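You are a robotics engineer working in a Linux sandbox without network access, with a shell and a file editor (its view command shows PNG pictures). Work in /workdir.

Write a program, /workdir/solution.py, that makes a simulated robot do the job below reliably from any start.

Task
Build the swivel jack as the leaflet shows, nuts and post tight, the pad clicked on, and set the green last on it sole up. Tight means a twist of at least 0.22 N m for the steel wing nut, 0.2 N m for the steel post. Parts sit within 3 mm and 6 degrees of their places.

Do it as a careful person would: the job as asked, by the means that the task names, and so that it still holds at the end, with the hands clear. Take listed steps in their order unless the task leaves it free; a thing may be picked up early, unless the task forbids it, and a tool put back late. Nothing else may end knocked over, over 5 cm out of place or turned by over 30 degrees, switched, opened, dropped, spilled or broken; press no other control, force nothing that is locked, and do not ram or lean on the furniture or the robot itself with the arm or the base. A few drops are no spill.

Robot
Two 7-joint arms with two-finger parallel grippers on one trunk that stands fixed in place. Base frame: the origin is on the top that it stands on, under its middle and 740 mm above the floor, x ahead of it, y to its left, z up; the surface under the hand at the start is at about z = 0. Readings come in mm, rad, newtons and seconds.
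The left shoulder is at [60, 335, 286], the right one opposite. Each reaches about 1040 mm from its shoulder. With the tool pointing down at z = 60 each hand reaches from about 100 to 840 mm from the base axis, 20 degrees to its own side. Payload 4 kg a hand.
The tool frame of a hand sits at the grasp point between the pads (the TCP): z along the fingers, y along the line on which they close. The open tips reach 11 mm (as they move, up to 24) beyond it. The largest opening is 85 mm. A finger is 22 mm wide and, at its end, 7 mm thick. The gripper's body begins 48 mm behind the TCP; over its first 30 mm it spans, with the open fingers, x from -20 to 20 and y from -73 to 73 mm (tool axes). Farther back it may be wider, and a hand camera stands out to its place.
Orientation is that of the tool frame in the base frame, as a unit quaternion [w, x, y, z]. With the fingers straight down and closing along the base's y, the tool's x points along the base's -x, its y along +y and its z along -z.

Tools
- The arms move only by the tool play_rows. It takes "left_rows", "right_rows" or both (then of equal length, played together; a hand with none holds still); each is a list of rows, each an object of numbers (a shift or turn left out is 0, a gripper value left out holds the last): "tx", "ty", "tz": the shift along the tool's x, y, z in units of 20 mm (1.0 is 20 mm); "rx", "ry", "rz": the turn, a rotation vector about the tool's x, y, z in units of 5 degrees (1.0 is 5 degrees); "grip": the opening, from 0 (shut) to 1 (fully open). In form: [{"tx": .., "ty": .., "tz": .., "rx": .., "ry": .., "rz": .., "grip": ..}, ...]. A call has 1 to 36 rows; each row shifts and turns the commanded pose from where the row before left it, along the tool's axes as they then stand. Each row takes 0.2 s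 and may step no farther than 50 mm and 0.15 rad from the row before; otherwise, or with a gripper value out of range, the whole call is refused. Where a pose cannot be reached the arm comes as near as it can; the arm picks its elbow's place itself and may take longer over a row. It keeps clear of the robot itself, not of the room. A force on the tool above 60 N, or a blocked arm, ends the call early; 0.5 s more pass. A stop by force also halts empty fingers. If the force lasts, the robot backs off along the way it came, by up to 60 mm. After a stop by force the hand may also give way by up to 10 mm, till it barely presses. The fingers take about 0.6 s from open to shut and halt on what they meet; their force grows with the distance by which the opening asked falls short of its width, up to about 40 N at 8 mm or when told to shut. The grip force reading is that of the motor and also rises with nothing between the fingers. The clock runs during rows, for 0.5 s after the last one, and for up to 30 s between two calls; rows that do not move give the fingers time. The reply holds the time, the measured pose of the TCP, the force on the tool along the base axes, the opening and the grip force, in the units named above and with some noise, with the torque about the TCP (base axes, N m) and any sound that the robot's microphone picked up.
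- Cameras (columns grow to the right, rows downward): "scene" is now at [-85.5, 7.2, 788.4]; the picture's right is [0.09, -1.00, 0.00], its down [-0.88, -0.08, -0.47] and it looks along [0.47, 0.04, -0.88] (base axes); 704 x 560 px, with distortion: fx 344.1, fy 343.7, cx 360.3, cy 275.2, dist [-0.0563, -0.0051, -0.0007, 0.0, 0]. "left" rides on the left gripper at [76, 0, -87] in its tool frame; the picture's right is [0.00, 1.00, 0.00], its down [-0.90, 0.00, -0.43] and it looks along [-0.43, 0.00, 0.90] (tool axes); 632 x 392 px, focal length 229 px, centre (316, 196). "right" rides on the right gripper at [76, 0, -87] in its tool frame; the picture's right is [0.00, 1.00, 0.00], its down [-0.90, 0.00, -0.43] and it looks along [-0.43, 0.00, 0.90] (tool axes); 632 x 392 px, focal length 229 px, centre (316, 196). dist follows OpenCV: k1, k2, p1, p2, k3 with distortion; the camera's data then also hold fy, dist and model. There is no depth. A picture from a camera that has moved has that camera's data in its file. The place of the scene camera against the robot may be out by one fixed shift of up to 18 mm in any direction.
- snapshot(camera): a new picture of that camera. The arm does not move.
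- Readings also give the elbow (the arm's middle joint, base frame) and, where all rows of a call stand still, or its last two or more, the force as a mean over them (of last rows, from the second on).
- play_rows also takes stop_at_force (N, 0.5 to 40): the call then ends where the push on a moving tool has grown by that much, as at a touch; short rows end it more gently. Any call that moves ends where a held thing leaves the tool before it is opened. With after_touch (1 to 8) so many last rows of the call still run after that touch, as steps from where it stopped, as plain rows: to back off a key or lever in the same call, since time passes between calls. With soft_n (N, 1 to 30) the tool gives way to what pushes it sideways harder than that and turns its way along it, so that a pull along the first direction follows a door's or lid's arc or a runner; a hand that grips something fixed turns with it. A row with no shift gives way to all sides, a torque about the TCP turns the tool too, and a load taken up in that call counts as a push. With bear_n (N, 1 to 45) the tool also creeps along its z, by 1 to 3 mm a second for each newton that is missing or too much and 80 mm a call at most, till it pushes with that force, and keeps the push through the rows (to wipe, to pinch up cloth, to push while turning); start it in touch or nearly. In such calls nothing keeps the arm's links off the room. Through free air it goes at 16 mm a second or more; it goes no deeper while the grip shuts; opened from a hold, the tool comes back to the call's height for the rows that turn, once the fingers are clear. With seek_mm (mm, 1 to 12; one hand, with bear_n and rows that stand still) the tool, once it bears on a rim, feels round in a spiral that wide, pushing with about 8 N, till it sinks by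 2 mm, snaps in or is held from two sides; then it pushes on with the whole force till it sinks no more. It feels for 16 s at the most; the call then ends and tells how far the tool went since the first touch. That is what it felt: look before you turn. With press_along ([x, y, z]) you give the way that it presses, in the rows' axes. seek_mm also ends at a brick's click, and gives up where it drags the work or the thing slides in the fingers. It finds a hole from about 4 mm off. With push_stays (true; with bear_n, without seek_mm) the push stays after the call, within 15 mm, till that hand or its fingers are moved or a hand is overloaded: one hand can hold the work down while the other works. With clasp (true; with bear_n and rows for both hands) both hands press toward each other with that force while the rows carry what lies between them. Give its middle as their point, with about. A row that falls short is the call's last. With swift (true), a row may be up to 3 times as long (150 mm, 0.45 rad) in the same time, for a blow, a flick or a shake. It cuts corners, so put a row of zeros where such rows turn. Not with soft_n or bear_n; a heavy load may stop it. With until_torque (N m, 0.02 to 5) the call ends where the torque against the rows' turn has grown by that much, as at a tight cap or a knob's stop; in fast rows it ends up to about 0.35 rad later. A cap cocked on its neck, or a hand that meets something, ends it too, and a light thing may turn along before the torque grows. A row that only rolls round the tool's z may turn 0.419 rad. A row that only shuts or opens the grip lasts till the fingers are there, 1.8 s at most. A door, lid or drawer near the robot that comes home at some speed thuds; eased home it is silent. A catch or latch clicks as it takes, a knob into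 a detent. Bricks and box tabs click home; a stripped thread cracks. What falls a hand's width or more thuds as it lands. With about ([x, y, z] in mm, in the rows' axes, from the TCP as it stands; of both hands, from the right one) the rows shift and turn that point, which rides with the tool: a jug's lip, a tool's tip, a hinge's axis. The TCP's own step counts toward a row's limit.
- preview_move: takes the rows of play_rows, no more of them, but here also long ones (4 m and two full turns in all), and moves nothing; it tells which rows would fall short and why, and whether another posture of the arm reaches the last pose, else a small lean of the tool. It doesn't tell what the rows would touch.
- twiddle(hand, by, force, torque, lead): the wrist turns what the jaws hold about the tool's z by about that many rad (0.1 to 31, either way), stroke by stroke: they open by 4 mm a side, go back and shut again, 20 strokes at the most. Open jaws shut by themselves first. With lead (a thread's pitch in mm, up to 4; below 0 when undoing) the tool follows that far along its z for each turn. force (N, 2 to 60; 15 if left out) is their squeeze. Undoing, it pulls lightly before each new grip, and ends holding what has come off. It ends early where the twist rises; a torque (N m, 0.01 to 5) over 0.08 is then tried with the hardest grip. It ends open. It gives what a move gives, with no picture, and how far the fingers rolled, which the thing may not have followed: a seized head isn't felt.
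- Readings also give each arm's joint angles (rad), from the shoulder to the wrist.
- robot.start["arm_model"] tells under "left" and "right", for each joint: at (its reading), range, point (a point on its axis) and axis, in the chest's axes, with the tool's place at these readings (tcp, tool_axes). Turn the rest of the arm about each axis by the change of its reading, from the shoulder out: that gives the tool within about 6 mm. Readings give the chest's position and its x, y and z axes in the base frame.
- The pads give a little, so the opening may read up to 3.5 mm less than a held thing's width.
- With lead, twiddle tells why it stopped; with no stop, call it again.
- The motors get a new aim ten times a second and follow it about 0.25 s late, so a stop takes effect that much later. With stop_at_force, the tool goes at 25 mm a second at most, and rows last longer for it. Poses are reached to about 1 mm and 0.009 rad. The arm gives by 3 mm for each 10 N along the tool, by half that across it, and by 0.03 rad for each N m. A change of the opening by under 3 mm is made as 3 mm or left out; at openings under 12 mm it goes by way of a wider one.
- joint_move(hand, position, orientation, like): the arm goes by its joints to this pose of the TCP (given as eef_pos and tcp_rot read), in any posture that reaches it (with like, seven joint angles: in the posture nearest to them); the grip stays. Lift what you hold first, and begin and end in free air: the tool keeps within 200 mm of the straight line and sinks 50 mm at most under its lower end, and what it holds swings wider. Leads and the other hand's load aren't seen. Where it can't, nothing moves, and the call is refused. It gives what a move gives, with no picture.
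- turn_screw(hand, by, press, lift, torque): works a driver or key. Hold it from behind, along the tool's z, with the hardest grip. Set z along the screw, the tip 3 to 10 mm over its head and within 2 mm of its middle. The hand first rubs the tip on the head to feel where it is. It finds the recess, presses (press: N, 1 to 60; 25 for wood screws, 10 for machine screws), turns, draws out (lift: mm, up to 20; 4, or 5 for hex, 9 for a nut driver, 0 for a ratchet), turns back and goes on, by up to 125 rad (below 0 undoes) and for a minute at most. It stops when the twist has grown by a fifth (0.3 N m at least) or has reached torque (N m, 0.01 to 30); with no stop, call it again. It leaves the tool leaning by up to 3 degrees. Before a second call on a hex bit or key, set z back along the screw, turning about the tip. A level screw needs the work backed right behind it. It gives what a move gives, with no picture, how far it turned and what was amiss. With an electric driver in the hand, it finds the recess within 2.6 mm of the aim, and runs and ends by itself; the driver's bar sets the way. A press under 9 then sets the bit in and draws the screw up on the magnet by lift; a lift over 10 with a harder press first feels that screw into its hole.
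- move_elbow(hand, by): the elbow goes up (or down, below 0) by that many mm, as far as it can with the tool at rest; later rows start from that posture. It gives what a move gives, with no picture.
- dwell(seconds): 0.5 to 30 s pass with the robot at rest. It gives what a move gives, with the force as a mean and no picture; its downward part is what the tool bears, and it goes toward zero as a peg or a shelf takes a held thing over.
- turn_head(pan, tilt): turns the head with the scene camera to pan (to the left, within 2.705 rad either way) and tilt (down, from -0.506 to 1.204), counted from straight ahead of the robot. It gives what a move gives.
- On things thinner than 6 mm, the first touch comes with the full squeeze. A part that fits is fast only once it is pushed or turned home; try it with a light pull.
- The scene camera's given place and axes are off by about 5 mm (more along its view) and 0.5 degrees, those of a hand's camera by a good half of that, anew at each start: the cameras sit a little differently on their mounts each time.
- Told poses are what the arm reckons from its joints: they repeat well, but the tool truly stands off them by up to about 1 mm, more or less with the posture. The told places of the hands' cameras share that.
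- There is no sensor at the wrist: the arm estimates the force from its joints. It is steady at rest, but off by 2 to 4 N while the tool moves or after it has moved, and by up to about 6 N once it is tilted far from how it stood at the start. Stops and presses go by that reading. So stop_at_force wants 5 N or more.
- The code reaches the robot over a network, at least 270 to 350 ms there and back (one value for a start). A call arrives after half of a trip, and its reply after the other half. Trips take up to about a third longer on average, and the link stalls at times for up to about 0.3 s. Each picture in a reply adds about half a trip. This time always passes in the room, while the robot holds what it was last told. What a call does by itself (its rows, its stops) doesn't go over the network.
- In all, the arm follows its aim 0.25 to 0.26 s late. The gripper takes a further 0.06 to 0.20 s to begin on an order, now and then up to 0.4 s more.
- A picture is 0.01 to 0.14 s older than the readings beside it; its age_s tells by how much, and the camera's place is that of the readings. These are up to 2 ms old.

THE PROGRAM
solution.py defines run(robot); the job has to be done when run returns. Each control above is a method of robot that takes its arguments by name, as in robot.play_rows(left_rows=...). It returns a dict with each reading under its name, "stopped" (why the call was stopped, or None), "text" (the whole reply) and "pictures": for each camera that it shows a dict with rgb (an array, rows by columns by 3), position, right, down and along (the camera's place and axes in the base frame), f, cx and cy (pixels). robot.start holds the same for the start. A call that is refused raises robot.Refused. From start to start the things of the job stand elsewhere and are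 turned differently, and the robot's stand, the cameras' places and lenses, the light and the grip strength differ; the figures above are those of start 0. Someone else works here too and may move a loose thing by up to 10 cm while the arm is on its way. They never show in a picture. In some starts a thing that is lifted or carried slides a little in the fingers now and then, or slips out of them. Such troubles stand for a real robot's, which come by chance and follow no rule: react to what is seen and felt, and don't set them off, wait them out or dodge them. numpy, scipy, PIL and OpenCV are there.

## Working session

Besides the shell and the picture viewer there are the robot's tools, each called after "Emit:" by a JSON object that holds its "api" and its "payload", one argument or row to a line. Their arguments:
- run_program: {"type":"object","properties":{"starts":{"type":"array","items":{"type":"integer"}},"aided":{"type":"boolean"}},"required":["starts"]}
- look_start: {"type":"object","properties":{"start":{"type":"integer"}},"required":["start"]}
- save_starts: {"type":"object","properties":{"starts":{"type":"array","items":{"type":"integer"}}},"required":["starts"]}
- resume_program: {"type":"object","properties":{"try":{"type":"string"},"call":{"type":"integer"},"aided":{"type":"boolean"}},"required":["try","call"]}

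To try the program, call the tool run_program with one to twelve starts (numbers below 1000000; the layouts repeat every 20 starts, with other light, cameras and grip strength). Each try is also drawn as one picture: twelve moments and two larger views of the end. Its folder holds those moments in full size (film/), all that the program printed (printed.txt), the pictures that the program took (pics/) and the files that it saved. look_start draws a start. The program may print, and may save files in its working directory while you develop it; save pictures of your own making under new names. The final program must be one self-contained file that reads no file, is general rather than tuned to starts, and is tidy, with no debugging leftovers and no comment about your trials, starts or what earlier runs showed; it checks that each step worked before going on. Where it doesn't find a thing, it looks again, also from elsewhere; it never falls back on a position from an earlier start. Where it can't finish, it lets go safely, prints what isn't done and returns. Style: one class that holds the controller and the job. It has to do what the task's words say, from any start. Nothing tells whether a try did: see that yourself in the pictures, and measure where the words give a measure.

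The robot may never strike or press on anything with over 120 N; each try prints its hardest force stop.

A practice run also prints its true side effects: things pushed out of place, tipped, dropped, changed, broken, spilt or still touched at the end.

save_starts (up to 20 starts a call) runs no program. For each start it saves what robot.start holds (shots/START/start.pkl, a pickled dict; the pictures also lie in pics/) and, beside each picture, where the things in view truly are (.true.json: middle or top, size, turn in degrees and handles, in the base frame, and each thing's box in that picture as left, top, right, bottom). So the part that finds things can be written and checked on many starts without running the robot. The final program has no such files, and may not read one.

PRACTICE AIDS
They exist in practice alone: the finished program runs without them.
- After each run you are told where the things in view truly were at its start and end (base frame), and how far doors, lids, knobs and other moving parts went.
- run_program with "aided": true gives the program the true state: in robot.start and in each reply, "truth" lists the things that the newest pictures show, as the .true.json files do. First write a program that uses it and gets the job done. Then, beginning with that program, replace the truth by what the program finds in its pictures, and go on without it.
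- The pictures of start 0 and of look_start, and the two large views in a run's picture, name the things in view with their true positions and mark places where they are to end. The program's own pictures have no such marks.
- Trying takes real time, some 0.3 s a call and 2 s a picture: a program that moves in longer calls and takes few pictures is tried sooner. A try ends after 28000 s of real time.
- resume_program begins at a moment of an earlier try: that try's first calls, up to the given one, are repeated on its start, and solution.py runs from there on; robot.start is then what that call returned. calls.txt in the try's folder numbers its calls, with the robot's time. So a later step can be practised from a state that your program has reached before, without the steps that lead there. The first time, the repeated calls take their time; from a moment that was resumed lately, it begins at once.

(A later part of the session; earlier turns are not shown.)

```bash
cd /workdir && cat src/k_build.py dev/s_exp.py dev/harness.py dev/mk.py dev/lg.sh dev/dw.py
```

```text
    def meeting_place(self):
        """In the air beside the jack, with the last on its side and its sole toward the right hand."""
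        at = (420, self.bed.T[1, 3] + 200, 200)
        seats = [pose(at, (-90, 0, 0)) @ spin(yaw) @ pose((45, 0, -55)) for yaw in (0, 180)]
        return self.place(lambda: seats, keyed=360, leans=(0, 12, -12))

    def hand_over(self, plan, place):
        """Passes the last to the other hand, which takes it by the sole. Returns that hand's plan, or None."""
        giver, taker, thing = plan.hand, partner(plan.hand), self.held[plan.hand]
        if not self.travel(giver, plan.seat @ inverse(thing.in_hand)) or not self.holding(giver):
            return None
        views = [self.look(giver)]
        T = fit(thing.shape, self.tool(giver) @ thing.in_hand, views, (3, 3, 3, 3, 3, 3), (8, 6, 4, 3, 2))
        options = []
        for yaw in (0, 180):
            grip = pose((-40, 0, 14), (0, 0, yaw))
            landing = self.landing(taker, thing, place, grip, WAIST, T @ grip)
            if landing:
                options.append((landing[0] + strain_at(taker, T @ grip) + overwound(taker, T @ grip), grip, landing[1]))
        if not options:
            return None
        _, grip, seat = min(options, key=lambda option: option[0])
        if not self.travel(taker, T @ grip @ pose((0, 0, -80)), [T @ grip], FULLY_OPEN):
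            return None
        T = fit(thing.shape, T, [*views, self.look(taker)], (3, 3, 3, 3, 3, 3), (8, 6, 4, 3, 2))
        self.glide(taker, T @ grip, 5, stop_at_force=10)
        self.set_opening(taker, 0)
        if abs(self.width(taker) - WAIST) > 8:
            self.set_opening(taker, FULLY_OPEN)
            self.glide(taker, self.aimed[taker] @ pose((0, 0, -80)))
            return None
        self.held[giver] = None
        self.note_held(taker, thing, inverse(self.tool(taker)) @ T)
        self.set_opening(giver, FULLY_OPEN)
        self.glide(giver, self.aimed[giver] @ pose((0, 0, -70)))
        views = [self.look(giver), self.look(taker)]
        T = fit(thing.shape, T, views, (3, 3, 3, 3, 3, 3), (8, 6, 4, 3, 2))
        thing.in_hand = inverse(self.tool(taker)) @ T
        self.park(giver)
        return Record(hand=taker, seat=seat, at=None)

    def set_last(self, place):
        near = None
        for _ in range(3):
            thing, plan = self.fetch("last", self.meeting_place(), near)
            turned_over = self.hand_over(plan, place)
            if turned_over and self.deliver(turned_over, place):
                return thing
            if self.holding(plan.hand):
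                self.put_back(plan)
            near = apply(thing.T, thing.shape.middle)
        raise RuntimeError("the last could not be set on the jack")

    def build(self):
        self.survey()
def script(J,P):
    n=layout(P); P.log('layout',n); J.survey(); B=J.bed
    def step(f,*a,**k):
        try: return f(*a,**k)
        except RuntimeError as e: P.log('FAILED',e)
    def roll(h,deg,lead=0,**o):
        k=int(np.ceil(abs(deg)/23)); return J.follow(h,[J.aimed[h]@pose((0,0,lead*deg*i/k/360),(0,0,deg*i/k)) for i in range(1,k+1)],**o)
    def tw(h,place,goal):
        J.lower(h,goal,place.entry,0,6)
        for i in range(3): roll(h,69,bear_n=5); P.log('   height',J.tool(h)[2,3]-goal[2,3])
        for by in (3.2,6.3,31,31,31):
            J.call('twiddle',hand=h,by=by,force=15,torque=0.3,lead=1.25); P.log('   height',J.tool(h)[2,3]-goal[2,3],'yaw',winding(h,J.tool(h))); J.look(h)
            if J.tool(h)[2,3]-goal[2,3]<-2 or 'twist' in J.reading['text'] and by>10 and J.tool(h)[2,3]-goal[2,3]<1: break
        return True
    def own(h,place,goal):
        J.lower(h,goal,place.entry,0,6); w=J.held[h].width
        for i in range(22):
            s=roll(h,180,bear_n=4,until_torque=0.3); P.log('   height',J.tool(h)[2,3]-goal[2,3])
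            if s: break
            J.set_opening(h,w+8); roll(h,-180); J.set_opening(h,0)
        return True
    def click(h,place,goal):
        J.lower(h,goal,place.entry,0,7)
        for f in (12,25,45): J.press(h,f); P.log('   height',J.tool(h)[2,3]-goal[2,3])
        return True
    def deep(h,place,goal): J.lower(h,goal,place.entry,-6,9); return True
    scr=dict(leans=(0,),dislike=lambda h,T:abs(winding(h,T)-100)/60)
    def foot(): return J.fit_part("spindle foot",J.place_on(B,SPINDLE,0,10,26,keyed=180))
    def block(): return step(J.fit_part,"index block",J.place_on(B,INDEX,0,10,12,keyed=180))
    def arm(F):
        step(J.fit_part,"bearing ring",J.place_on(F,0,0,28,39)); return J.fit_part("swivel arm",J.place_on(F,0,0,36,31,keyed=360))
    def last(F): step(J.set_last,J.place_on(F,0,0,86,28,pose((-LAST_HOLE,0,LAST_HEIGHT),(180,0,0)),keyed=360))
    if n==0:
        F=foot(); step(J.fit_part,"washer",J.place_on(B,SPINDLE,53,20,16,drop=3)); step(J.fit_part,"wing nut",J.place_on(B,SPINDLE,53,24,12,fix=tw,**scr))
    if n==1:
        F=foot(); step(J.fit_part,"washer",J.place_on(B,SPINDLE,-53,20,16,drop=3)); step(J.fit_part,"wing nut",J.place_on(B,SPINDLE,-53,24,12,fix=own,**scr))
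    if n==5:
        for w,lean in ((22,0),(38,-45),(70,0)):
            T=shifted(pointing_down(180,lean),(*apply(B.T,(90,20,0))[:2],80)); J.travel('left',T,opening=w); low=apply(T,hand_shape(w).corners)[:,2].min()
            goal=shifted(T,(22-low)*UP); J.lower('left',goal,2,-5,7); P.log('TOUCH',J.tool('left')[2,3]-goal[2,3]); J.call('dwell',seconds=.5); J.rise('left',30)
        th,plan=J.fetch('last',J.meeting_place(),None); pl=J.place_on(B,SPINDLE,0,86,28,pose((-LAST_HOLE,0,LAST_HEIGHT),(180,0,0)),keyed=360); p2=J.hand_over(plan,pl); J.aim(p2.hand,pl,p2.seat); P.log(rv(th.in_hand))
    if n==8:
        block(); F=foot(); A=arm(F); step(J.fit_part,"collar",J.place_on(F,0,0,50,17)); step(J.fit_part,"index pin",J.place_on(A,88,0,20,30))
    if n==3:
        F=foot(); Q=J.fit_part("post",J.place_on(F,0,0,58,9,fix=tw,**scr)); step(J.fit_part,"brass pin",J.place_on(Q,0,0,72,14,fix=deep)); last(F)
    if n==4:
        block(); F=foot(); A=arm(F)
        for name,z,e in (("sleeve",50,88),("spacer",108,30),("spacer",118,20),("saddle",128,10)): S=step(J.fit_part,name,J.place_on(A,140,0,z,e))
        step(J.fit_part,"pad",J.place_on(S,0,0,144,6,fix=click))

# ---- dev harness
import pickle, time, traceback, sys
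np.set_printoptions(suppress=True, precision=1, linewidth=220)
def rv(T): return np.r_[T[:3,3],np.degrees(Rotation.from_matrix(T[:3,:3]).as_rotvec())]
class Proxy:
    def __init__(s, robot, base=0):
        s.r=robot; s.pics=0; s.h='left'; s.start=robot.start; s.Refused=robot.Refused; s.n=base; s.rec=[s.strip(robot.start)]; s.f=open('log.txt','w'); s.t=robot.start.get('time_s',0); s.cpu=time.process_time()
    def strip(s,o): return {k:({c:{a:b for a,b in p.items() if a!='rgb'} for c,p in v.items()} if k=='pictures' else v) for k,v in o.items()}
    def log(s,*a): print(*a,file=s.f,flush=True)
    def __getattr__(s,name):
        def f(**kw):
            cpu=time.process_time()-s.cpu
            try: o=getattr(s.r,name)(**kw)
            except s.Refused as e: s.n+=1; s.log('REFUSED',name,e); s.rec.append(str(e)); raise
            s.rec.append(s.strip(o)); s.cpu=time.process_time()
            s.n+=1; s.rec[-1]['kw']=kw; s.rec[-1]['name']=name
            h=s.h=kw.get('hand') or ('left' if 'left_rows' in kw else 'right' if 'right_rows' in kw else s.h); opt={k:(len(v) if k.endswith('rows') else v) for k,v in kw.items() if k not in('position','orientation','like','press_along')}
            if h+'_eef_pos' in o:
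                s.t=o['time_s']; extra=[l for l in o['text'].split('\n') if not l.startswith(('left_','right_','left joints','right joints','time_s','chest','head','truth'))]
                s.log(f"#{s.n} t{s.t:.0f} c{cpu:.0f} {name if name!='play_rows' else ''} {' '.join(f'{k}={v}' for k,v in opt.items())} p{o[h+'_eef_pos']} F{o[h+'_wrist_force']} M{o[h+'_moment']} w{o[h+'_gripper_width']} g{o[h+'_grasp_force']} q{np.round(o[h+'_joint angles'],1).tolist()}",' '.join(extra).replace("the force on the tool changed by as much as was asked; the commanded pose now lies on the row's line, as far along as the tool got","FORCE")[:330])
            elif name=='snapshot': s.pics+=1; s.log(f'#{s.n} c{cpu:.0f} pic{s.pics}')
            elif 'every row is in' not in o['text']: s.log(f"#{s.n} c{cpu:.1f} {name} {opt}", o['text'][:200].replace('\n',' ') if name!='snapshot' and 'every row is in' not in o['text'] else '')
            return o
        return f
def state_of(J):
    def th(t): return {k:v for k,v in vars(t).items() if k not in('shape','views')}
    return dict(mount=J.mount,wood=J.wood,home=J.fixtures[-1][1],things=[th(t) for t in J.things])
def restore(J,st):
    J.mount,J.wood=st['mount'],st['wood']; J.set_out(st['home']); J.things=[Record(**t,shape=KINDS.get(t['name'],BED),views=[]) for t in st['things']]; J.bed=J.things[0]
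    for t in J.things:
        if t.hand: J.held[t.hand]=t
def brief(x):
    if isinstance(x,np.ndarray) and x.shape==(4,4): return str(rv(x))
    if isinstance(x,Record):
        if hasattr(x,'name') and hasattr(x,'T'): return f"<{x.name} {rv(x.T)} s{getattr(x,'score',0):.2f}>"
        if hasattr(x,'grip'): return f"<plan {x.hand} c{x.cost:.1f} at{rv(x.at)[:3]} lean{tilt_of(x.grip@pose(turn=(0,180,0))):.0f} slant{tilt_of(x.at@pose(turn=(0,180,0))):.0f} open{x.opening}>"
        return '.'
    if isinstance(x,(float,np.floating)): return f'{x:.2f}'
    if isinstance(x,(list,tuple)): return '['+' '.join(map(brief,x[:4]))+']'
    return str(x)[:40]
def instrument(J,P):
    def wrap(name):
        g=getattr(J,name)
        def f(*a,**k):
            before={id(t):(t.T,getattr(t,'in_hand',None)) for t in J.things}; bed=J.bed.T if J.bed else None
            r=g(*a,**k); extra=''
            if name=='regard':
                t=J.held[a[0]]; o=before[id(t)][1]; extra=f"moved {t.in_hand[:3,3]-o[:3,3]} turn {o[:3,:3]@turn_between(o,t.in_hand)} sup {edge_support(t.shape,J.tool(a[0])@t.in_hand,[a[1]]):.2f}"
            if name=='refit': extra=' '.join(f"{t.name} {t.T[:3,3]-before[id(t)][0][:3,3]} yaw{yaw_between(before[id(t)][0],t.T):.2f} sup{edge_support(t.shape,t.T,[a[0]],J.obstacles(t)):.2f}" for t in [J.bed]+[p for p in a[1] if p is not J.bed])
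            if name=='confirm': extra=f"by {a[0].T[:3,3]-before[id(a[0])][0][:3,3]}"
            if name=='spot': extra=' '.join(brief(t) for t in J.things if id(t) not in before)
            if name!='spot' or extra: P.log('   ',name,' '.join(map(brief,a)) if name not in('refit','spot') else '','->',brief(r),extra)
            if name in STEPS: pickle.dump(state_of(J),open(f'state_{P.n}.pkl','wb')); P.log('=====',name,brief(a[0]) if a else '',f'done at call {P.n} t {P.t}')
            return r
        setattr(J,name,f)
    for name in TRACED+STEPS:
        if hasattr(J,name): wrap(name)
LAYOUTS={0: [444, 119, 295], 1: [482, 251, 311], 2: [369, 75, 325], 3: [442, 125, 253], 4: [433, 156, 294], 5: [407, 214, 299], 6: [364, 96, 340], 7: [438, 142, 349], 8: [413, 201, 346], 9: [458, -46, 360], 10: [470, 274, 328], 11: [468, 276, 257], 12: [411, 207, 313], 13: [422, 182, 284], 14: [404, 221, 332], 15: [449, 98, 317], 16: [460, -15, 361], 17: [456, 296, 343], 18: [443, 123, 280], 19: [435, 150, 355]}
def layout(P): return min(LAYOUTS,key=lambda n:np.abs(np.array(LAYOUTS[n])-P.start['left_eef_pos']).sum())
STEPS=['survey','fit_part','set_last']
TRACED=['spot','confirm','approach','take','regard','refit','aim','lower','slide_in','seated','swing','hand_over','screw_on','click_on','put_back','set_down']
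def run(robot):
    P=Proxy(robot,RESUME[0] if RESUME else 0); J=JackBuilder(P); instrument(J,P)
    try:
        if RESUME: restore(J,pickle.loads(RESUME[1]))
        script(J,P)
    except Exception:
        P.log(traceback.format_exc()); print(traceback.format_exc()[-300:])
    finally:
        pickle.dump(state_of(J),open(f'state_{P.n}.pkl','wb')); pickle.dump(P.rec,open('replies.pkl','wb')); P.log('end',P.n,'cpu',time.process_time())
"""mk.py [script.py [run call]] : builds solution.py; 'final' builds it without the harness"""
import sys,glob
src=''.join(open(f).read() for f in sorted(glob.glob('/workdir/src/[a-k]_*.py')))
if sys.argv[1:]==['final']: out=src+open('/workdir/src/z_run.py').read()
else:
    out=src+open('/workdir/dev/harness.py').read()
    out+=open(sys.argv[1]).read() if len(sys.argv)>1 else 'def script(J,P): J.build()\n'
    out+='RESUME=%r\n'%(None if len(sys.argv)<3 else (int(sys.argv[3]),open(f'/workdir/runs/{sys.argv[2]}/state_{sys.argv[3]}.pkl','rb').read()),)
open('/workdir/solution.py','w').write(out); compile(out,'s','exec')
#!/bin/bash
# lg.sh run_start from to [width] : log lines between two call numbers
awk -v a=$2 -v b=$3 '/^#[0-9]+ /{n=substr($1,2)+0} n>=a && n<=b' /workdir/runs/$1/log.txt | sed -E 's/ (left|right)_rows=/ \1/; s/ q\[[^]]*\]//; s/, /,/g; s/  +/ /g; s/ g(0\.[0-9])//' | cut -c1-${4:-200}
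import sys,glob,json,pickle,time;sys.path.append('/workdir/dev')
import os; os.chdir('/workdir')
_s=''.join(open(_f).read() for _f in sorted(glob.glob('/workdir/src/[a-k]_*.py'))); open('/tmp/all.py','w').write(_s); exec(compile(_s,'/tmp/all.py','exec'))
import cam
np.set_printoptions(suppress=True,precision=2,linewidth=200)
def mkview(p):
    c=cam.load(p); R=np.column_stack([c['right'],c['down'],c['along']]); R=Rotation.from_matrix(R).as_matrix()
    v=Record(name=p,rgb=c['rgb'],T=pose(c['position'],R),f=c['f'],centre=np.array([c['cx']-.5,c['cy']-.5])); v.told=v.T.copy()
    v.tones=cv2.GaussianBlur(np.sqrt(c['rgb'].astype('f4')/255),(0,0),.6)
    free=np.ones(c['rgb'].shape[:2],np.uint8)
    cv2.fillPoly(free,[np.array([[0,392],[0,380],[85,302],[150,285],[212,225],[250,225],[250,270],[228,310],[228,345],[405,345],[405,310],[385,270],[385,225],[430,225],[490,285],[550,300],[632,370],[632,392]])],0)
    v.free=free>0
    return v
def views(run,cam_): return [mkview(f[:-4]) for f in sorted(glob.glob(f'runs/{run}/pics/*_{cam_}.png'))]
def asc(v): return dict(position=v.T[:3,3],right=v.T[:3,0],down=v.T[:3,1],along=v.T[:3,2],f=v.f,cx=v.centre[0]+.5,cy=v.centre[1]+.5,rgb=v.rgb)
def overlay(v,items,size=300,others=(),pad=1.25,text=None):
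    shape,T=items[0]; px,_=project(v,apply(T,shape.corners)); c=(px.min(0)+px.max(0))/2; S=size/(min(700,np.ptp(px,axis=0).max()*pad)+6)
    M=np.array([[S,0,size/2-S*c[0]],[0,S,size/2-S*c[1]]]); im=cv2.warpAffine(v.rgb[:,:,::-1],M,(size,size),flags=cv2.INTER_CUBIC)
    for shape,T in items:
        for p in project(v,apply(T,shape.points[visible_edges(shape,T,v,others)]))[0]:
            q=(p*S+M[:,2]); cv2.circle(im,tuple((q*16).astype(int)),12,(255,0,255),-1,cv2.LINE_AA,4)
    cv2.putText(im,text or getattr(v,'name','').split('/')[-1],(2,10),0,.35,(0,255,255),1)
    return im
def sheet(ims,cols,out='view/a.png'):
    h=max(i.shape[0] for i in ims); w=max(i.shape[1] for i in ims); M=np.zeros((-(-len(ims)//cols)*h,cols*w,3),'u1')
    for k,i in enumerate(ims): M[k//cols*h:k//cols*h+i.shape[0],k%cols*w:k%cols*w+i.shape[1]]=i
    cv2.imwrite(out,M)
def rv(T): return np.r_[T[:3,3],np.degrees(Rotation.from_matrix(T[:3,:3]).as_rotvec())]
def truth(n):
    T={}
    for f in glob.glob(f'shots/{n%20}/pics/*.true.json'):
        for x in json.load(open(f))['things']: T[(x['name'],tuple(x['centre']))]=x
    return list(T.values())
def truebed(n):
    p=[t for t in truth(n) if t['name']=='brass last pin'][0]['centre']; return pose((p[0]-186.9,p[1]+189.9,12),(0,0,-90))
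def near(V,P,n,dmax=300):
    out=[(np.linalg.norm(v.T[:3,3]-P),i) for i,v in enumerate(V) if unhidden(v,P+box((-12,12),(-12,12),(0,)),()).all()]
    return [V[i] for d,i in sorted(out)[:n] if d<dmax]
exec(open('/workdir/dev/harness.py').read())
NAMES={'spindle foot':'spindle foot','steel washer':'washer','index block':'index block','brass bearing ring':'bearing ring','swivel arm':'swivel arm','black collar':'collar','brass last pin':'brass pin','red index pin':'index pin','long toe sleeve':'sleeve','yellow spacer':'spacer','toe saddle':'saddle','green last':'last','steel wing nut':'wing nut','steel post':'post','rubber toe pad':'pad'}
def rdir(run): return glob.glob(f'/workdir/runs/{run}*')[0] if '_start' not in run else '/workdir/runs/'+run
def replay(run,call=None):
    """controller in the saved state at or before `call`, and all views of the run by call number"""
    d=rdir(run); R=pickle.load(open(d+'/replies.pkl','rb')); J=JackBuilder(Record(start=R[0]))
    ns=sorted(int(f.split('_')[-1][:-4]) for f in glob.glob(d+'/state_*.pkl')); base=ns[-1]-len(R)+1
    n=ns[0] if call is None else max([k for k in ns if k<=call] or ns[:1]); restore(J,pickle.load(open(f'{d}/state_{n}.pkl','rb')))
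    snaps=[i for i,r in enumerate(R) if isinstance(r,dict) and i and r.get('name','snapshot' if r.get('pictures') else '')=='snapshot']
    files=sorted(glob.glob(d+'/pics/*.png'))[-len(snaps):] if snaps else []; V={}
    for i,r in enumerate(R):
        if isinstance(r,dict) and 'left_eef_pos' in r: J.reading=r
        if i in snaps:
            f=files[snaps.index(i)]; h=f.split('_')[-1][:-4]; c=dict(r['pictures'][h]); c['rgb']=cam.load(f[:-4])['rgb']; v=J.view_of(h,c); v.rgb=c['rgb']; v.name=f'#{i+base} {h}'; v.hand=h; v.tool=J.tool(h) if h in HANDS else None; v.reading=J.reading; V[i+base]=v
    return J,V
def compare(J,n):
    out=[]
    for t in truth(n):
        if t['name'] not in NAMES: continue
        c=[(np.linalg.norm(apply(x.T,x.shape.middle)-t['centre']),x) for x in J.things if x.name==NAMES[t['name']]]
        if not c: out.append(f"{t['name']} MISSING {t['centre']}"); continue
        d,x=min(c,key=lambda a:a[0]); tl=tilt_of(x.T)
        if d>2.5 or abs(tl-t['tilt'])>5 or x.score<.25: out.append(f"{x.name} d{d:.1f} tilt {tl:.0f}/{t['tilt']} s{x.score:.2f}")
    return out
```

```bash
cd /workdir && grep -E "=====|FAILED" runs/012_start3/log.txt; dev/lg.sh 012_start3 48 92 420
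```

```text
===== survey  done at call 34 t 56.0
===== fit_part spindle foot done at call 48 t 91.1
===== fit_part post done at call 71 t 240.9
===== fit_part brass pin done at call 90 t 273.9
FAILED the last could not be picked up
#48 c0 pic13
 refit -> None bed [-0.4 0.2 -0.2] yaw0.03 sup0.35 spindle foot [-1. 0.6 -1.9] yaw0.00 sup0.26
 seated <spindle foot [298.9 183.2 21.8 -0. -0. 89.9] s0.27> left [299.3 182.9 22. -0. -0. 89.9] -> True 
 fit_part spindle foot . -> <spindle foot [298.9 183.2 21.8 -0. -0. 89.9] s0.27> 
===== fit_part spindle foot done at call 48 t 91.1
#50 t95 c0 left10 p[172.6,-62.8,91.4] F[1.6,-0.5,-0.5] M[0.0,0.3,0.17] w85.1 
#51 c0 pic14
 confirm <spacer [112.3 39.2 0. -0. 0. 10.4] s0.45> . -> True by [-0.2 -0. 0. ]
 confirm <post [171.6 -62.5 0. -0. 0. 4.7] s0.48> . -> True by [-0.3 -0.1 0. ]
 confirm <wing nut [ 227.2 -157.3 20.5 65.7 74.6 74.6] s0.40> . -> False by [0. 0. 0.]
 confirm <wing nut [227.1 -87.2 20.5 89.4 11.8 11.8] s0.37> . -> False by [0. 0. 0.]
 spot -> None <wing nut [223. -88.5 20.5 89.7 8.6 8.6] s0.20> <wing nut [ 225.2 -152.7 20.5 67.5 72.1 72. ] s0.20>
 approach <post [171.6 -62.5 0. -0. 0. 4.7] s0.48> . -> <plan left c0.7 at[171.6 -62.5 26. ] lean0 slant0 open43> 
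#52 t100 c1 left15 stop_at_force=9 p[171.9,-61.8,26.3] F[2.0,-1.2,0.2] M[0.05,0.24,0.17] w42.9 
#53 t102 c0 left1 p[172.0,-62.0,26.6] F[0.9,-1.0,0.8] M[0.03,-0.01,0.11] w25.5 g44.0 
#54 t104 c0 left3 p[171.5,-62.7,67.0] F[1.9,-0.3,-1.2] M[-0.03,0.15,-0.1] w25.5 g43.7 
 take <post [171.6 -62.5 0. -0. 0. 4.7] s0.48> <plan left c0.7 at[171.6 -62.5 26. ] lean0 slant0 open43> -> True 
#56 t107 c0 left7 p[299.4,183.9,146.0] F[1.0,-1.6,-0.6] M[0.24,0.1,-0.06] w25.5 g43.9 
#57 c0 pic15
 regard left . -> None moved [-0.2 -0.5 0.1] turn [-0. 0. 0.] sup 0.30
 refit -> None bed [ 1.2 -0.2 0.1] yaw0.08 sup0.46 spindle foot [ 1. -0.7 0.1] yaw-0.21 sup0.33
 aim left . [298.9 183.2 69.8 0. 0. 45. ] -> [300.7 182.8 96.2 155.8 90.1 -0.1] 
#58 t109 c0 left4 p[300.1,183.2,108.8] F[3.2,-1.0,-0.1] M[0.13,0.52,0.11] w25.5 g44.3 
#59 t112 c0 left7 stop_at_force=6 p[300.9,182.9,103.7] F[3.6,-0.6,0.7] M[0.09,0.7,0.01] w25.5 g44.6 stopped in row 7 (left hand): FORCE
 lower left [300.7 182.8 96.2 155.8 90.1 -0.1] 9 0 6 -> 7.47 
#60 t114 c0 left3 bear_n=5 p[301.0,182.8,103.4] F[0.7,0.7,5.0] M[0.06,0.19,0.02] w25.5 g43.8 
 height 7.168095259916768
#61 t117 c0 left3 bear_n=5 p[301.0,182.5,103.0] F[-0.6,0.3,2.5] M[0.07,0.05,0.22] w25.5 g44.1 
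 height 6.7680952599167625
#62 t119 c0 left3 bear_n=5 p[300.7,182.6,102.8] F[1.1,0.2,4.0] M[0.34,0.18,0.18] w25.5 g43.0 
 height 6.56809525991676
#63 t138 c0 twiddle hand=left by=3.2 force=15 torque=0.3 lead=1.25 p[301.2,183.1,101.6] F[1.3,0.2,0.0] M[0.06,0.19,0.03] w38.8 fingers rolled: 3.194 strokes: 3
 height 5.368095259916757 yaw -116.75261730245782
#64 c0 pic16
#65 t172 c0 twiddle hand=left by=6.3 force=15 torque=0.3 lead=1.25 p[301.5,183.8,100.2] F[1.7,-1.7,1.3] M[0.19,0.36,-0.12] w38.8 fingers rolled: 6.301 strokes: 4
 height 3.9680952599167654 yaw -118.46953761268918
#66 c0 pic17
#67 t238 c0 twiddle hand=left by=31 force=15 torque=0.3 lead=1.25 p[301.2,183.5,96.5] F[0.7,-1.6,-0.7] M[0.12,0.03,0.09] w38.8 fingers rolled: 11.921 strokes: 7 stopped: the twist at the wrist rose to the torque asked for
 height 0.26809525991676253 yaw -93.28437753488205
#68 c0 pic18
#69 t239 c0 left1 p[301.2,183.5,96.5] F[0.8,-1.6,-0.6] M[0.12,0.05,0.09] w35.0 
#70 t241 c0 left3 p[300.6,183.5,150.9] F[0.8,0.2,0.6] M[0.03,0.19,-0.27] w35.0 
#71 c0 pic19
 refit -> None bed [ 0.3 0.3 -0.1] yaw-0.10 sup0.42 post [-1.1 -0.2 -0.4] yaw-175.18 sup0.21
 seated <post [300.7 183.4 69.7 0. -0. 45. ] s0.48> left [299.9 182.5 69.9 0. -0. 45.1] -> True 
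 fit_part post . -> <post [300.7 183.4 69.7 0. -0. 45. ] s0.48> 
===== fit_part post done at call 71 t 240.9
#73 t247 c0 left19 p[400.1,559.6,289.6] F[-0.2,-0.1,0.0] M[-0.01,-0.18,-0.21] w35.0 
#75 t250 c0 right10 p[418.7,-142.3,150.9] F[0.3,1.9,-0.7] M[-0.58,0.02,-0.06] w85.1 
#76 c0 pic20
 spot -> None <brass pin [488.6 -78.1 11.9 -0. -0. -0.2] s0.33>
#78 t254 c0 right4 p[488.4,-79.2,120.2] F[-0.8,1.9,0.7] M[-0.56,0.16,-0.08] w85.1 
#79 c0 pic21
 confirm <pad [438.6 -78.8 9.3 1.3 1.6 5.1] s0.43> . -> True by [-0.1 0.1 -2.6]
 confirm <index pin [ 513.4 -185.9 16.5 -81.1 32.5 17.4] s0.36> . -> True by [ 0.5 -1.3 -4.5]
 confirm <brass pin [489. -77.3 11.9 0. -0. 1.7] s0.34> . -> True by [ 0.4 0.7 -0. ]
 approach <brass pin [489. -77.3 11.9 0. -0. 1.7] s0.34> . -> <plan right c0.4 at[489. -77.3 55.3] lean0 slant0 open28> 
#80 t259 c1 right14 stop_at_force=9 p[488.7,-77.5,55.5] F[0.2,1.6,2.0] M[-0.5,0.14,0.05] w27.7 
#81 t261 c0 right1 p[488.7,-77.5,55.5] F[0.2,1.5,2.0] M[-0.5,0.14,0.06] w9.9 g43.6 
#82 t262 c0 right3 p[488.2,-77.7,95.4] F[1.5,1.8,-0.3] M[-0.45,0.3,0.08] w9.9 g43.3 
 take <brass pin [489. -77.3 11.9 0. -0. 1.7] s0.34> <plan right c0.4 at[489. -77.3 55.3] lean0 slant0 open28> -> True 
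#84 t266 c0 right8 p[300.5,182.8,182.6] F[0.6,1.1,-2.4] M[-0.53,0.12,0.01] w9.9 g43.5 
#85 c0 pic22
 regard right . -> None moved [ 0.1 -0. 0. ] turn [ 0. -0.6 0. ] sup 0.37
 refit -> None bed [ 1.6 -0.3 0.4] yaw0.04 sup0.56 post [ 1.4 -0.1 0.4] yaw0.04 sup0.55
 aim right . [300.7 183.4 83.7 -0. 0. -0. ] -> [301.7 183.8 127.7 166. -69. 0.8] 
#86 t268 c0 right4 p[301.9,183.2,145.1] F[0.5,2.0,0.0] M[-0.51,0.02,0.02] w9.9 g43.9 
#87 t271 c0 right10 stop_at_force=9 p[302.1,183.7,129.8] F[-0.3,1.2,1.1] M[-0.43,0.0,0.12] w9.9 g43.8 stopped in row 10 (right hand): FORCE
 lower right [301.7 183.8 127.7 166. -69. 0.8] 14 -6 9 -> 2.06 
#88 t272 c0 right1 p[302.1,183.7,129.7] F[-0.2,1.4,0.5] M[-0.43,0.01,0.12] w18.2 
#89 t274 c0 right3 p[302.1,183.0,188.8] F[-0.4,0.6,0.5] M[-0.06,0.25,-0.1] w18.2 
#90 c0 pic23
 refit -> None bed [ 0. -0. 0.1] yaw-0.06 sup0.56 brass pin [-0.1 0.1 -1.9] yaw-0.06 sup0.48
 seated <brass pin [302.3 183.3 84.2 -0. 0. -0.2] s0.34> right [302.1 183.3 84.1 -0. -0. -0.1] -> True 
 fit_part brass pin . -> <brass pin [302.3 183.3 84.2 -0. 0. -0.2] s0.34> 
===== fit_part brass pin done at call 90 t 273.9
#92 t280 c0 right17 p[402.0,-559.0,288.2] F[-0.1,0.3,-0.3] M[-0.23,0.11,-0.11] w18.2 
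```

```bash
cd /workdir && dev/lg.sh 012_start3 92 150 330; echo; sed -n 1,200p runs/012_start3/printed.txt | cut -c1-600 | head -40
```

```text
#92 t280 c0 right17 p[402.0,-559.0,288.2] F[-0.1,0.3,-0.3] M[-0.23,0.11,-0.11] w18.2 
#94 t284 c0 left11 p[469.9,515.4,181.3] F[1.2,-1.7,0.3] M[0.22,0.23,0.03] w85.1 
#95 c0 pic24
 confirm <last [501.1 474.8 11.9 -0. -0. -53. ] s0.23> . -> True by [-0.2 0.2 -0. ]
 approach <last [501.1 474.8 11.9 -0. -0. -53. ] s0.23> . -> <plan left c9.8 at[470.1 515.9 116.4] lean12 slant12 open61> 
#96 t288 c0 left14 stop_at_force=9 p[470.4,515.4,115.5] F[-0.1,1.0,-0.5] M[-0.03,0.03,0.05] w61.2 
#97 t290 c0 left1 p[470.3,515.7,115.8] F[0.5,1.0,0.1] M[-0.01,-0.02,0.01] w45.6 g43.8 
#98 t291 c0 left1 p[470.4,515.7,115.8] F[0.8,1.4,0.6] M[-0.03,0.15,-0.01] w61.2 
#99 t293 c0 left4 p[470.0,515.6,176.2] F[0.5,-0.8,-0.1] M[0.17,0.02,-0.09] w61.2 
 take <last [501.1 474.8 11.9 -0. -0. -53. ] s0.23> <plan left c9.8 at[470.1 515.9 116.4] lean12 slant12 open61> -> False 
#101 t295 c0 left1 p[470.2,515.8,181.5] F[-0.3,0.5,0.7] M[-0.02,-0.1,-0.15] w85.1 
#102 c0 pic25
 confirm <last [500.9 474.8 11.9 -0. -0. -53.1] s0.24> . -> True by [-0.2 0. 0. ]
 approach <last [500.9 474.8 11.9 -0. -0. -53.1] s0.24> . -> <plan left c9.8 at[469.9 515.9 116.4] lean12 slant12 open61> 
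#103 t300 c0 left14 stop_at_force=9 p[470.4,515.7,116.0] F[0.7,-1.5,-0.6] M[0.15,0.13,0.05] w61.2 
#104 t302 c0 left1 p[470.2,515.4,116.0] F[0.1,-1.6,1.1] M[0.15,0.17,-0.01] w45.6 g43.2 
#105 t303 c0 left1 p[470.2,515.4,116.0] F[1.5,-1.6,-0.4] M[0.16,0.25,0.02] w61.2 
#106 t304 c0 left3 p[470.6,515.5,177.2] F[0.2,-0.1,-0.9] M[-0.15,-0.14,-0.3] w61.2 
 take <last [500.9 474.8 11.9 -0. -0. -53.1] s0.24> <plan left c9.8 at[469.9 515.9 116.4] lean12 slant12 open61> -> False 
#108 t307 c0 left1 p[470.7,515.3,180.3] F[1.2,-0.3,-0.8] M[-0.04,0.04,-0.37] w85.1 
#109 c0 pic26
 confirm <last [500.4 474.9 11.9 -0. 0. -53.1] s0.23> . -> True by [-0.5 0.1 0. ]
 approach <last [500.4 474.9 11.9 -0. 0. -53.1] s0.23> . -> <plan left c9.8 at[469.5 516.1 116.4] lean12 slant12 open61> 
#110 t311 c0 left14 stop_at_force=9 p[470.3,515.4,115.4] F[0.9,-1.6,-0.1] M[0.16,0.2,0.05] w61.2 
#111 t313 c0 left1 p[470.1,515.4,115.9] F[-0.4,-0.7,0.8] M[0.01,0.13,-0.02] w45.6 g43.9 
#112 t314 c0 left1 p[470.1,515.4,115.8] F[0.8,-1.1,0.2] M[0.15,0.18,0.03] w61.2 
#113 t316 c0 left3 p[469.6,515.2,176.4] F[1.1,-0.5,-0.3] M[0.33,0.08,-0.12] w61.2 
 take <last [500.4 474.9 11.9 -0. 0. -53.1] s0.23> <plan left c9.8 at[469.5 516.1 116.4] lean12 slant12 open61> -> False 
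#115 t318 c0 left1 p[470.3,515.3,181.1] F[0.7,-0.4,0.4] M[0.24,0.17,-0.29] w85.1 
#116 c0 pic27
 confirm <last [500. 474.8 11.9 -0. 0. -53. ] s0.25> . -> True by [-0.4 -0.1 -0. ]
 approach <last [500. 474.8 11.9 -0. 0. -53. ] s0.25> . -> <plan left c9.8 at[469.1 516. 116.4] lean12 slant12 open61> 
#117 t323 c0 left15 stop_at_force=9 p[469.2,515.2,115.8] F[0.8,-0.5,0.3] M[0.01,-0.03,-0.04] w61.2 
#118 t325 c0 left1 p[469.2,515.5,116.1] F[1.5,-1.0,0.2] M[0.0,0.0,-0.01] w45.6 g43.6 
#119 t326 c0 left1 p[469.2,515.4,116.1] F[1.2,-0.8,0.0] M[0.07,0.0,-0.05] w61.2 
#120 t328 c0 left3 p[468.8,515.8,177.2] F[1.5,-1.4,1.2] M[0.2,0.21,-0.11] w61.2 
 take <last [500. 474.8 11.9 -0. 0. -53. ] s0.25> <plan left c9.8 at[469.1 516. 116.4] lean12 slant12 open61> -> False 
#122 t329 c0 left1 p[469.2,515.8,181.0] F[0.2,-1.0,0.9] M[0.13,0.02,-0.11] w85.1 
#123 c0 pic28
 confirm <last [499.8 474.5 11.9 -0. 0. -53. ] s0.24> . -> True by [-0.2 -0.3 0. ]
 approach <last [499.8 474.5 11.9 -0. 0. -53. ] s0.24> . -> <plan left c9.8 at[468.8 515.6 116.4] lean12 slant12 open61> 
#124 t334 c0 left15 stop_at_force=9 p[469.1,516.0,115.9] F[-0.8,0.4,0.9] M[-0.02,-0.09,0.07] w61.2 
#125 t336 c0 left1 p[468.9,516.1,116.0] F[-0.2,0.3,1.1] M[-0.06,-0.03,0.08] w45.6 g44.0 
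#126 t338 c0 left1 p[468.9,516.1,115.9] F[-0.7,0.3,1.1] M[-0.01,-0.06,0.06] w61.2 
#127 t340 c0 left4 p[469.0,516.2,176.2] F[0.7,0.2,0.5] M[0.04,0.07,-0.04] w61.2 
 take <last [499.8 474.5 11.9 -0. 0. -53. ] s0.24> <plan left c9.8 at[468.8 515.6 116.4] lean12 slant12 open61> -> False 
#129 t341 c0 left1 p[468.7,515.7,180.9] F[0.4,-0.3,-0.8] M[0.06,0.01,-0.15] w85.1 
#130 c0 pic29
 confirm <last [499.6 474.3 11.9 -0. 0. -52.9] s0.24> . -> True by [-0.2 -0.1 0. ]
 approach <last [499.6 474.3 11.9 -0. 0. -52.9] s0.24> . -> <plan left c9.8 at[468.6 515.4 116.4] lean12 slant12 open61> 
#131 t346 c0 left15 stop_at_force=9 p[468.4,516.0,116.7] F[0.1,0.6,1.4] M[0.01,-0.03,-0.02] w61.2 
#132 t348 c0 left1 p[468.0,516.1,116.4] F[-0.3,-0.5,1.8] M[0.2,0.08,0.01] w45.6 g43.8 
#133 t350 c0 left1 p[468.0,516.2,116.3] F[-0.6,0.2,1.5] M[0.08,-0.15,-0.02] w61.2 
#134 t351 c0 left3 p[468.5,515.6,177.1] F[0.2,-1.3,-0.9] M[0.05,-0.05,-0.3] w61.2 
 take <last [499.6 474.3 11.9 -0. 0. -52.9] s0.24> <plan left c9.8 at[468.6 515.4 116.4] lean12 slant12 open61> -> False 
#136 t353 c0 left1 p[468.1,515.6,181.7] F[0.9,-1.7,-1.9] M[0.1,0.1,-0.31] w85.1 
#137 c0 pic30
 confirm <last [499.5 474.1 11.9 -0. -0. -52.8] s0.25> . -> True by [-0.2 -0.2 0. ]
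 approach <last [499.5 474.1 11.9 -0. -0. -52.8] s0.25> . -> <plan left c9.8 at[468.3 515.2 116.4] lean12 slant12 open61> 
#138 t358 c0 left15 stop_at_force=9 p[467.2,515.5,116.4] F[-0.2,-0.6,0.5] M[0.11,-0.09,0.22] w61.2 
#139 t360 c0 left1 p[467.5,515.9,116.8] F[0.7,-1.4,1.2] M[0.19,-0.12,0.09] w45.6 g43.4 
#140 t361 c0 left1 p[467.5,516.1,116.9] F[0.1,-0.7,1.4] M[0.12,-0.05,0.11] w61.2 
#141 t363 c0 left3 p[467.8,515.8,176.6] F[-0.3,-0.6,-0.6] M[-0.1,-0.18,-0.08] w61.2 
 take <last [499.5 474.1 11.9 -0. -0. -52.8] s0.25> <plan left c9.8 at[468.3 515.2 116.4] lean12 slant12 open61> -> False 
#143 t364 c0 left1 p[467.6,515.8,181.2] F[-0.3,-0.8,-0.7] M[-0.04,-0.16,-0.17] w85.1 
#144 c0 pic31
 confirm <last [499.5 474.1 11.9 -0. -0. -52.7] s0.25> . -> True by [ 0.1 -0. -0. ]
 approach <last [499.5 474.1 11.9 -0. -0. -52.7] s0.25> . -> <plan left c9.8 at[468.3 515. 116.4] lean12 slant12 open61> 
#145 t369 c0 left15 stop_at_force=9 p[467.6,515.6,116.7] F[-0.9,0.4,-1.0] M[-0.07,-0.06,0.07] w61.2 
#146 t372 c0 left1 p[467.4,515.6,116.6] F[0.6,-0.2,-0.3] M[-0.09,0.24,0.02] w45.6 g43.3 
#147 t373 c0 left1 p[467.4,515.6,116.5] F[0.6,0.2,-0.5] M[-0.12,0.12,0.0] w61.2 
#148 t375 c0 left3 p[467.1,516.2,176.6] F[0.1,-1.6,-0.3] M[0.31,0.09,-0.17] w61.2 
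 take <last [499.5 474.1 11.9 -0. -0. -52.7] s0.25> <plan left c9.8 at[468.3 515. 116.4] lean12 slant12 open61> -> False 
FAILED the last could not be picked up
end 148 cpu 18.998014934
```

```bash
cd /workdir && grep -E "=====|FAILED" runs/012_start4/log.txt; dev/lg.sh 012_start4 305 330 330; echo ------; grep -E "=====|FAILED" runs/012_start5/log.txt; dev/lg.sh 012_start5 34 60 330
```

```text
===== survey  done at call 34 t 51.1
===== fit_part index block done at call 49 t 94.2
===== fit_part spindle foot done at call 63 t 120.3
===== fit_part bearing ring done at call 88 t 157.2
===== fit_part swivel arm done at call 102 t 185.7
FAILED the sleeve could not be picked up
FAILED the spacer was not found
FAILED the spacer was not found
===== fit_part saddle done at call 310 t 500.9
===== fit_part pad done at call 327 t 529.0
#305 c0 pic73
 regard right . -> None moved [-0.3 -1.2 0.1] turn [-0. 0.4 0. ] sup 0.42
 refit -> None bed [1.6 0.2 0.3] yaw-0.01 sup0.44 swivel arm [1.3 0.2 0.3] yaw-0.31 sup0.34
 aim right . [251.2 92.8 139.7 0. -0. -0.1] -> [ 252.5 91.5 168.6 -178.4 23.4 0.6] 
#306 t496 c0 right4 p[252.5,92.4,180.8] F[0.3,-0.7,0.6] M[0.19,-0.15,0.11] w35.3 g42.0 
#307 t498 c0 right8 stop_at_force=9 p[252.5,91.4,169.1] F[1.7,-0.8,2.2] M[0.24,0.09,0.24] w35.3 g41.7 
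 lower right [ 252.5 91.5 168.6 -178.4 23.4 0.6] 10 -0.70 9 -> 0.46 
 slide_in right . [ 252.5 91.5 168.6 -178.4 23.4 0.6] -> True 
#308 t500 c0 right1 p[252.9,91.4,167.8] F[0.9,-1.1,0.0] M[0.24,0.04,0.24] w43.9 
#309 t501 c0 right3 p[252.2,91.4,223.0] F[-0.6,0.6,-0.4] M[0.07,0.02,-0.05] w43.9 
#310 c0 pic74
 refit -> None bed [ 0. -0.1 -0.1] yaw0.02 sup0.43 saddle [-0.1 -0. -0.5] yaw0.02 sup0.36
 seated <saddle [251.7 92.7 139.9 -0. -0. 0.1] s0.32> right [251.8 92.9 140. -0. -0. 0.1] -> True 
 fit_part saddle . -> <saddle [251.7 92.7 139.9 -0. -0. 0.1] s0.32> 
===== fit_part saddle done at call 310 t 500.9
#312 t505 c0 right8 p[410.4,-171.3,101.5] F[-0.1,-0.1,-0.1] M[-0.04,-0.15,-0.13] w85.3 
#313 c0 pic75
 confirm <pad [ 411. -170.8 10.7 0.2 -0.3 4.2] s0.47> . -> True by [-0.2 0.6 0.4]
 confirm <index pin [ 461.6 -147.8 19.8 25.5 100.5 -21.5] s0.32> . -> True by [-0.9 0.7 0.9]
 confirm <post [ 338.9 -143.9 12. -0. 0. -4.8] s0.36> . -> True by [-0.1 0. -0. ]
 approach <pad [ 411. -170.8 10.7 0.2 -0.3 4.2] s0.47> . -> <plan right c0.7 at[ 410.9 -170.9 36.2] lean0 slant0 open54> 
#314 t510 c0 right15 stop_at_force=9 p[410.5,-170.5,37.3] F[1.4,0.2,0.5] M[0.03,-0.01,0.09] w54.4 
#315 t513 c0 right1 p[411.0,-171.3,36.8] F[0.3,0.1,0.3] M[-0.04,-0.1,0.08] w34.6 g41.7 
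#316 t514 c0 right3 p[411.2,-171.1,76.7] F[-0.2,-1.1,-0.7] M[0.3,-0.25,-0.12] w34.6 g42.0 
 take <pad [ 411. -170.8 10.7 0.2 -0.3 4.2] s0.47> <plan right c0.7 at[ 410.9 -170.9 36.2] lean0 slant0 open54> -> True 
#318 t517 c0 right8 p[250.7,92.7,229.6] F[-0.9,-0.1,-1.2] M[0.06,-0.24,-0.04] w34.6 g41.3 
#319 c0 pic76
 regard right . -> None moved [-0.4 -0.4 0.1] turn [-0. 0.4 0. ] sup 0.26
 refit -> None bed [ 0.2 -0. -0. ] yaw-0.01 sup0.43 saddle [ 0.1 -0.2 -0. ] yaw-0.00 sup0.32
 aim right . [251.7 92.7 155.9 -0. -0. -0.1] -> [ 251.8 92.1 182.5 -178.4 23.8 0.6] 
#320 t519 c0 right4 p[252.4,91.8,190.8] F[-0.4,0.7,0.9] M[-0.15,-0.01,0.11] w35.6 g42.0 
#321 t521 c0 right7 stop_at_force=7 p[251.6,92.5,182.1] F[0.2,0.9,2.5] M[-0.1,0.05,0.07] w36.0 g42.0 
 lower right [ 251.8 92.1 182.5 -178.4 23.8 0.6] 6 0 7 -> -0.41 
#322 t523 c0 right3 bear_n=12 p[252.3,92.1,181.2] F[-1.1,-2.4,11.0] M[-0.14,-0.02,0.07] w36.0 g42.0 
 height -1.3100475120277792
#323 t524 c0 right3 bear_n=25 p[252.9,91.2,179.5] F[-1.7,-8.7,22.3] M[-0.19,0.18,0.03] w36.0 g42.1 heard: snap
 height -3.010047512027768
#324 t526 c0 right3 bear_n=45 p[252.8,90.6,170.3] F[-3.2,-12.0,31.5] M[-0.22,-0.15,-0.02] w35.6 g42.1 
 height -12.210047512027757
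#325 t528 c0 right1 p[252.1,91.2,171.5] F[-0.2,0.0,0.1] M[0.15,-0.27,-0.01] w43.6 
#326 t529 c0 right3 p[251.7,92.1,206.0] F[-0.6,-1.0,-0.6] M[0.22,-0.36,-0.16] w43.6 
#327 c0 pic77
 refit -> None bed [-0.4 0.2 0. ] yaw0.00 sup0.43 pad [-0.4 1.9 12.2] yaw0.01 sup0.33
 seated <pad [252.3 92.9 155.9 -0. -0. -0.2] s0.47> right [251.8 92.5 155.9 -0. -0. -0.2] -> True 
 fit_part pad . -> <pad [252.3 92.9 155.9 -0. -0. -0.2] s0.47> 
===== fit_part pad done at call 327 t 529.0
end 327 cpu 38.848864819
------
===== survey  done at call 34 t 54.7
#34 c0 pic10
 spot -> None <last [406.8 499.8 12. 0. -0. 99.8] s0.40> <swivel arm [390.7 283.2 11.9 -0. -0. -71.1] s0.47> <spindle foot [253.2 357.9 11.9 -0. -0. 89.7] s0.37> <saddle [ 440.9 -271.3 -0. 0. -0. 1.2] s0.18> <pad [ 347.2 -124.2 12. 0. -0. 1. ] s0.53> <index pin [373.7 13. 21.1 -26. 87.2 26. ] s0.45> <bearing ring [ 223.4 -223.5 
 survey -> None 
===== survey done at call 34 t 54.7
#36 t68 c0 left14 p[271.2,71.8,79.7] F[0.3,0.9,1.2] M[-0.08,0.13,-0.07] w22.3 
#37 t69 c0 left3 p[271.2,73.3,50.5] F[-1.4,-0.3,2.7] M[0.13,-0.21,-0.02] w22.3 
#38 t71 c0 left7 stop_at_force=7 p[271.6,72.6,47.9] F[-1.6,1.0,2.8] M[-0.1,-0.29,-0.01] w22.3 stopped in row 6 (left hand): FORCE
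 lower left [ 271.1 72.6 46.1 -180. 0. 0. ] 2 -5 7 -> 1.79 
TOUCH 1.7870621035954528
#39 t72 c0 dwell seconds=0.5 p[271.6,72.6,47.9] F[-1.6,1.0,2.5] M[-0.09,-0.29,-0.01] w22.3 
#40 t74 c0 left2 p[270.5,72.9,78.6] F[0.2,2.3,-1.7] M[-0.35,0.06,-0.14] w22.3 
#41 c0.0 preview_move {'left_rows': 6} left hand would fall short: row 6 (row 6: the arm would meet the robot's body; short by 0.0 mm and 0.105 rad; another posture of the arm reaches the last pose)
#42 c0.0 preview_move {'left_rows': 6} left hand would fall short: row 5 (row 5: the arm would meet the robot's body; short by 22.0 mm and 0.07 rad; another posture of the arm reaches the last pose)
#43 t76 c0 left5 p[270.7,73.6,259.4] F[-1.4,0.1,0.1] M[-0.02,-0.18,-0.04] w22.3 
#44 t83 c0 joint_move hand=left p[271.1,72.6,259.9] F[-2.4,0.8,-0.6] M[0.02,-0.27,-0.04] w22.3 
#45 t84 c0 left1 p[271.1,72.6,259.7] F[-2.4,0.8,-0.5] M[0.02,-0.26,-0.05] w38.3 
#47 t91 c0 left6 p[271.8,72.5,80.1] F[-3.8,0.5,2.9] M[0.07,-0.04,-0.05] w38.3 
 swing left [271.1 72.6 80. 166.3 -0. 68.9] [] 38 -> True 
#48 t93 c0 left3 p[270.8,72.3,51.2] F[-1.6,-0.2,0.7] M[0.11,0.03,-0.02] w38.3 
#49 t95 c0 left7 stop_at_force=7 p[270.9,72.3,47.9] F[-1.0,-0.4,2.3] M[0.18,0.07,0.09] w38.3 stopped in row 6 (left hand): FORCE
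 lower left [271.1 72.6 45.9 166.3 -0. 68.9] 2 -5 7 -> 2.00 
TOUCH 1.996468424645876
#50 t96 c0 dwell seconds=0.5 p[271.0,72.4,47.9] F[-1.0,-0.3,2.0] M[0.18,0.07,0.1] w38.3 
#51 t98 c0 left2 p[270.9,72.4,77.7] F[-1.1,0.4,-1.6] M[0.01,-0.36,-0.01] w38.3 
#53 t100 c0 left6 p[271.1,72.5,77.5] F[-1.0,1.0,0.3] M[0.07,-0.04,-0.07] w70.5 stops so far: 1 stopped in row 1 (left hand): the arm was blocked (arm near the robot's body); the commanded pose is now the measured one
#54 t101 c0 left6 p[271.5,72.3,74.6] F[-1.9,0.5,1.5] M[0.06,-0.2,-0.07] w70.5 left hand out of reach,approached as far as the arm can: row 1 (row 1: the arm would meet the robot's body; short by 3.0 mm and 0.07 rad) stops so far: 1
REFUSED play_rows row 1 steps farther than a row can; nothing moved
Traceback (most recent call last):
 File "solution.py",line 1454,in run
 script(J,P)
 ~~~~~~^^^^^
 File "solution.py",line 1498,in script
 goal=shifted(T,(22-low)*UP); J.lower('left',goal,2,-5,7); P.log('TOUCH',J.tool('left')[2,3]-goal[2,3]); J.call('dwell',seconds=.5); J.rise('left',30)
 ~~~~~~~^^^^^^^^^^^^^^^^^^^^
 File "solution.py",line 1434,in f
 r=g(*a,**k); extra=''
 File "solution.py",line 1211,in lower
 self.follow(hand,way,stop_at_force=force)
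 ~~~~~~~~~~~^^^^^^^^^^^^^^^^^^^^^^^^^^^^^^^^
 File "solution.py",line 668,in follow
 stopped = self.call("play_rows",**{hand + "_rows": rows},**options)
 File "solution.py",line 656,in call
 self.reading = getattr(self.robot,control)(**arguments)
 ~~~~~~~~~~~~~~~~~~~~~~~~~~~~^^^^^^^^^^^^^
 File "solution.py",line 1401,in f
 try: o=getattr(s.r,name)(**kw)
 ~~~~~~~~~~~~~~~~~^^^^^^
Refused: row 1 steps farther than a row can; nothing moved

end 55 cpu 10.890893656
```

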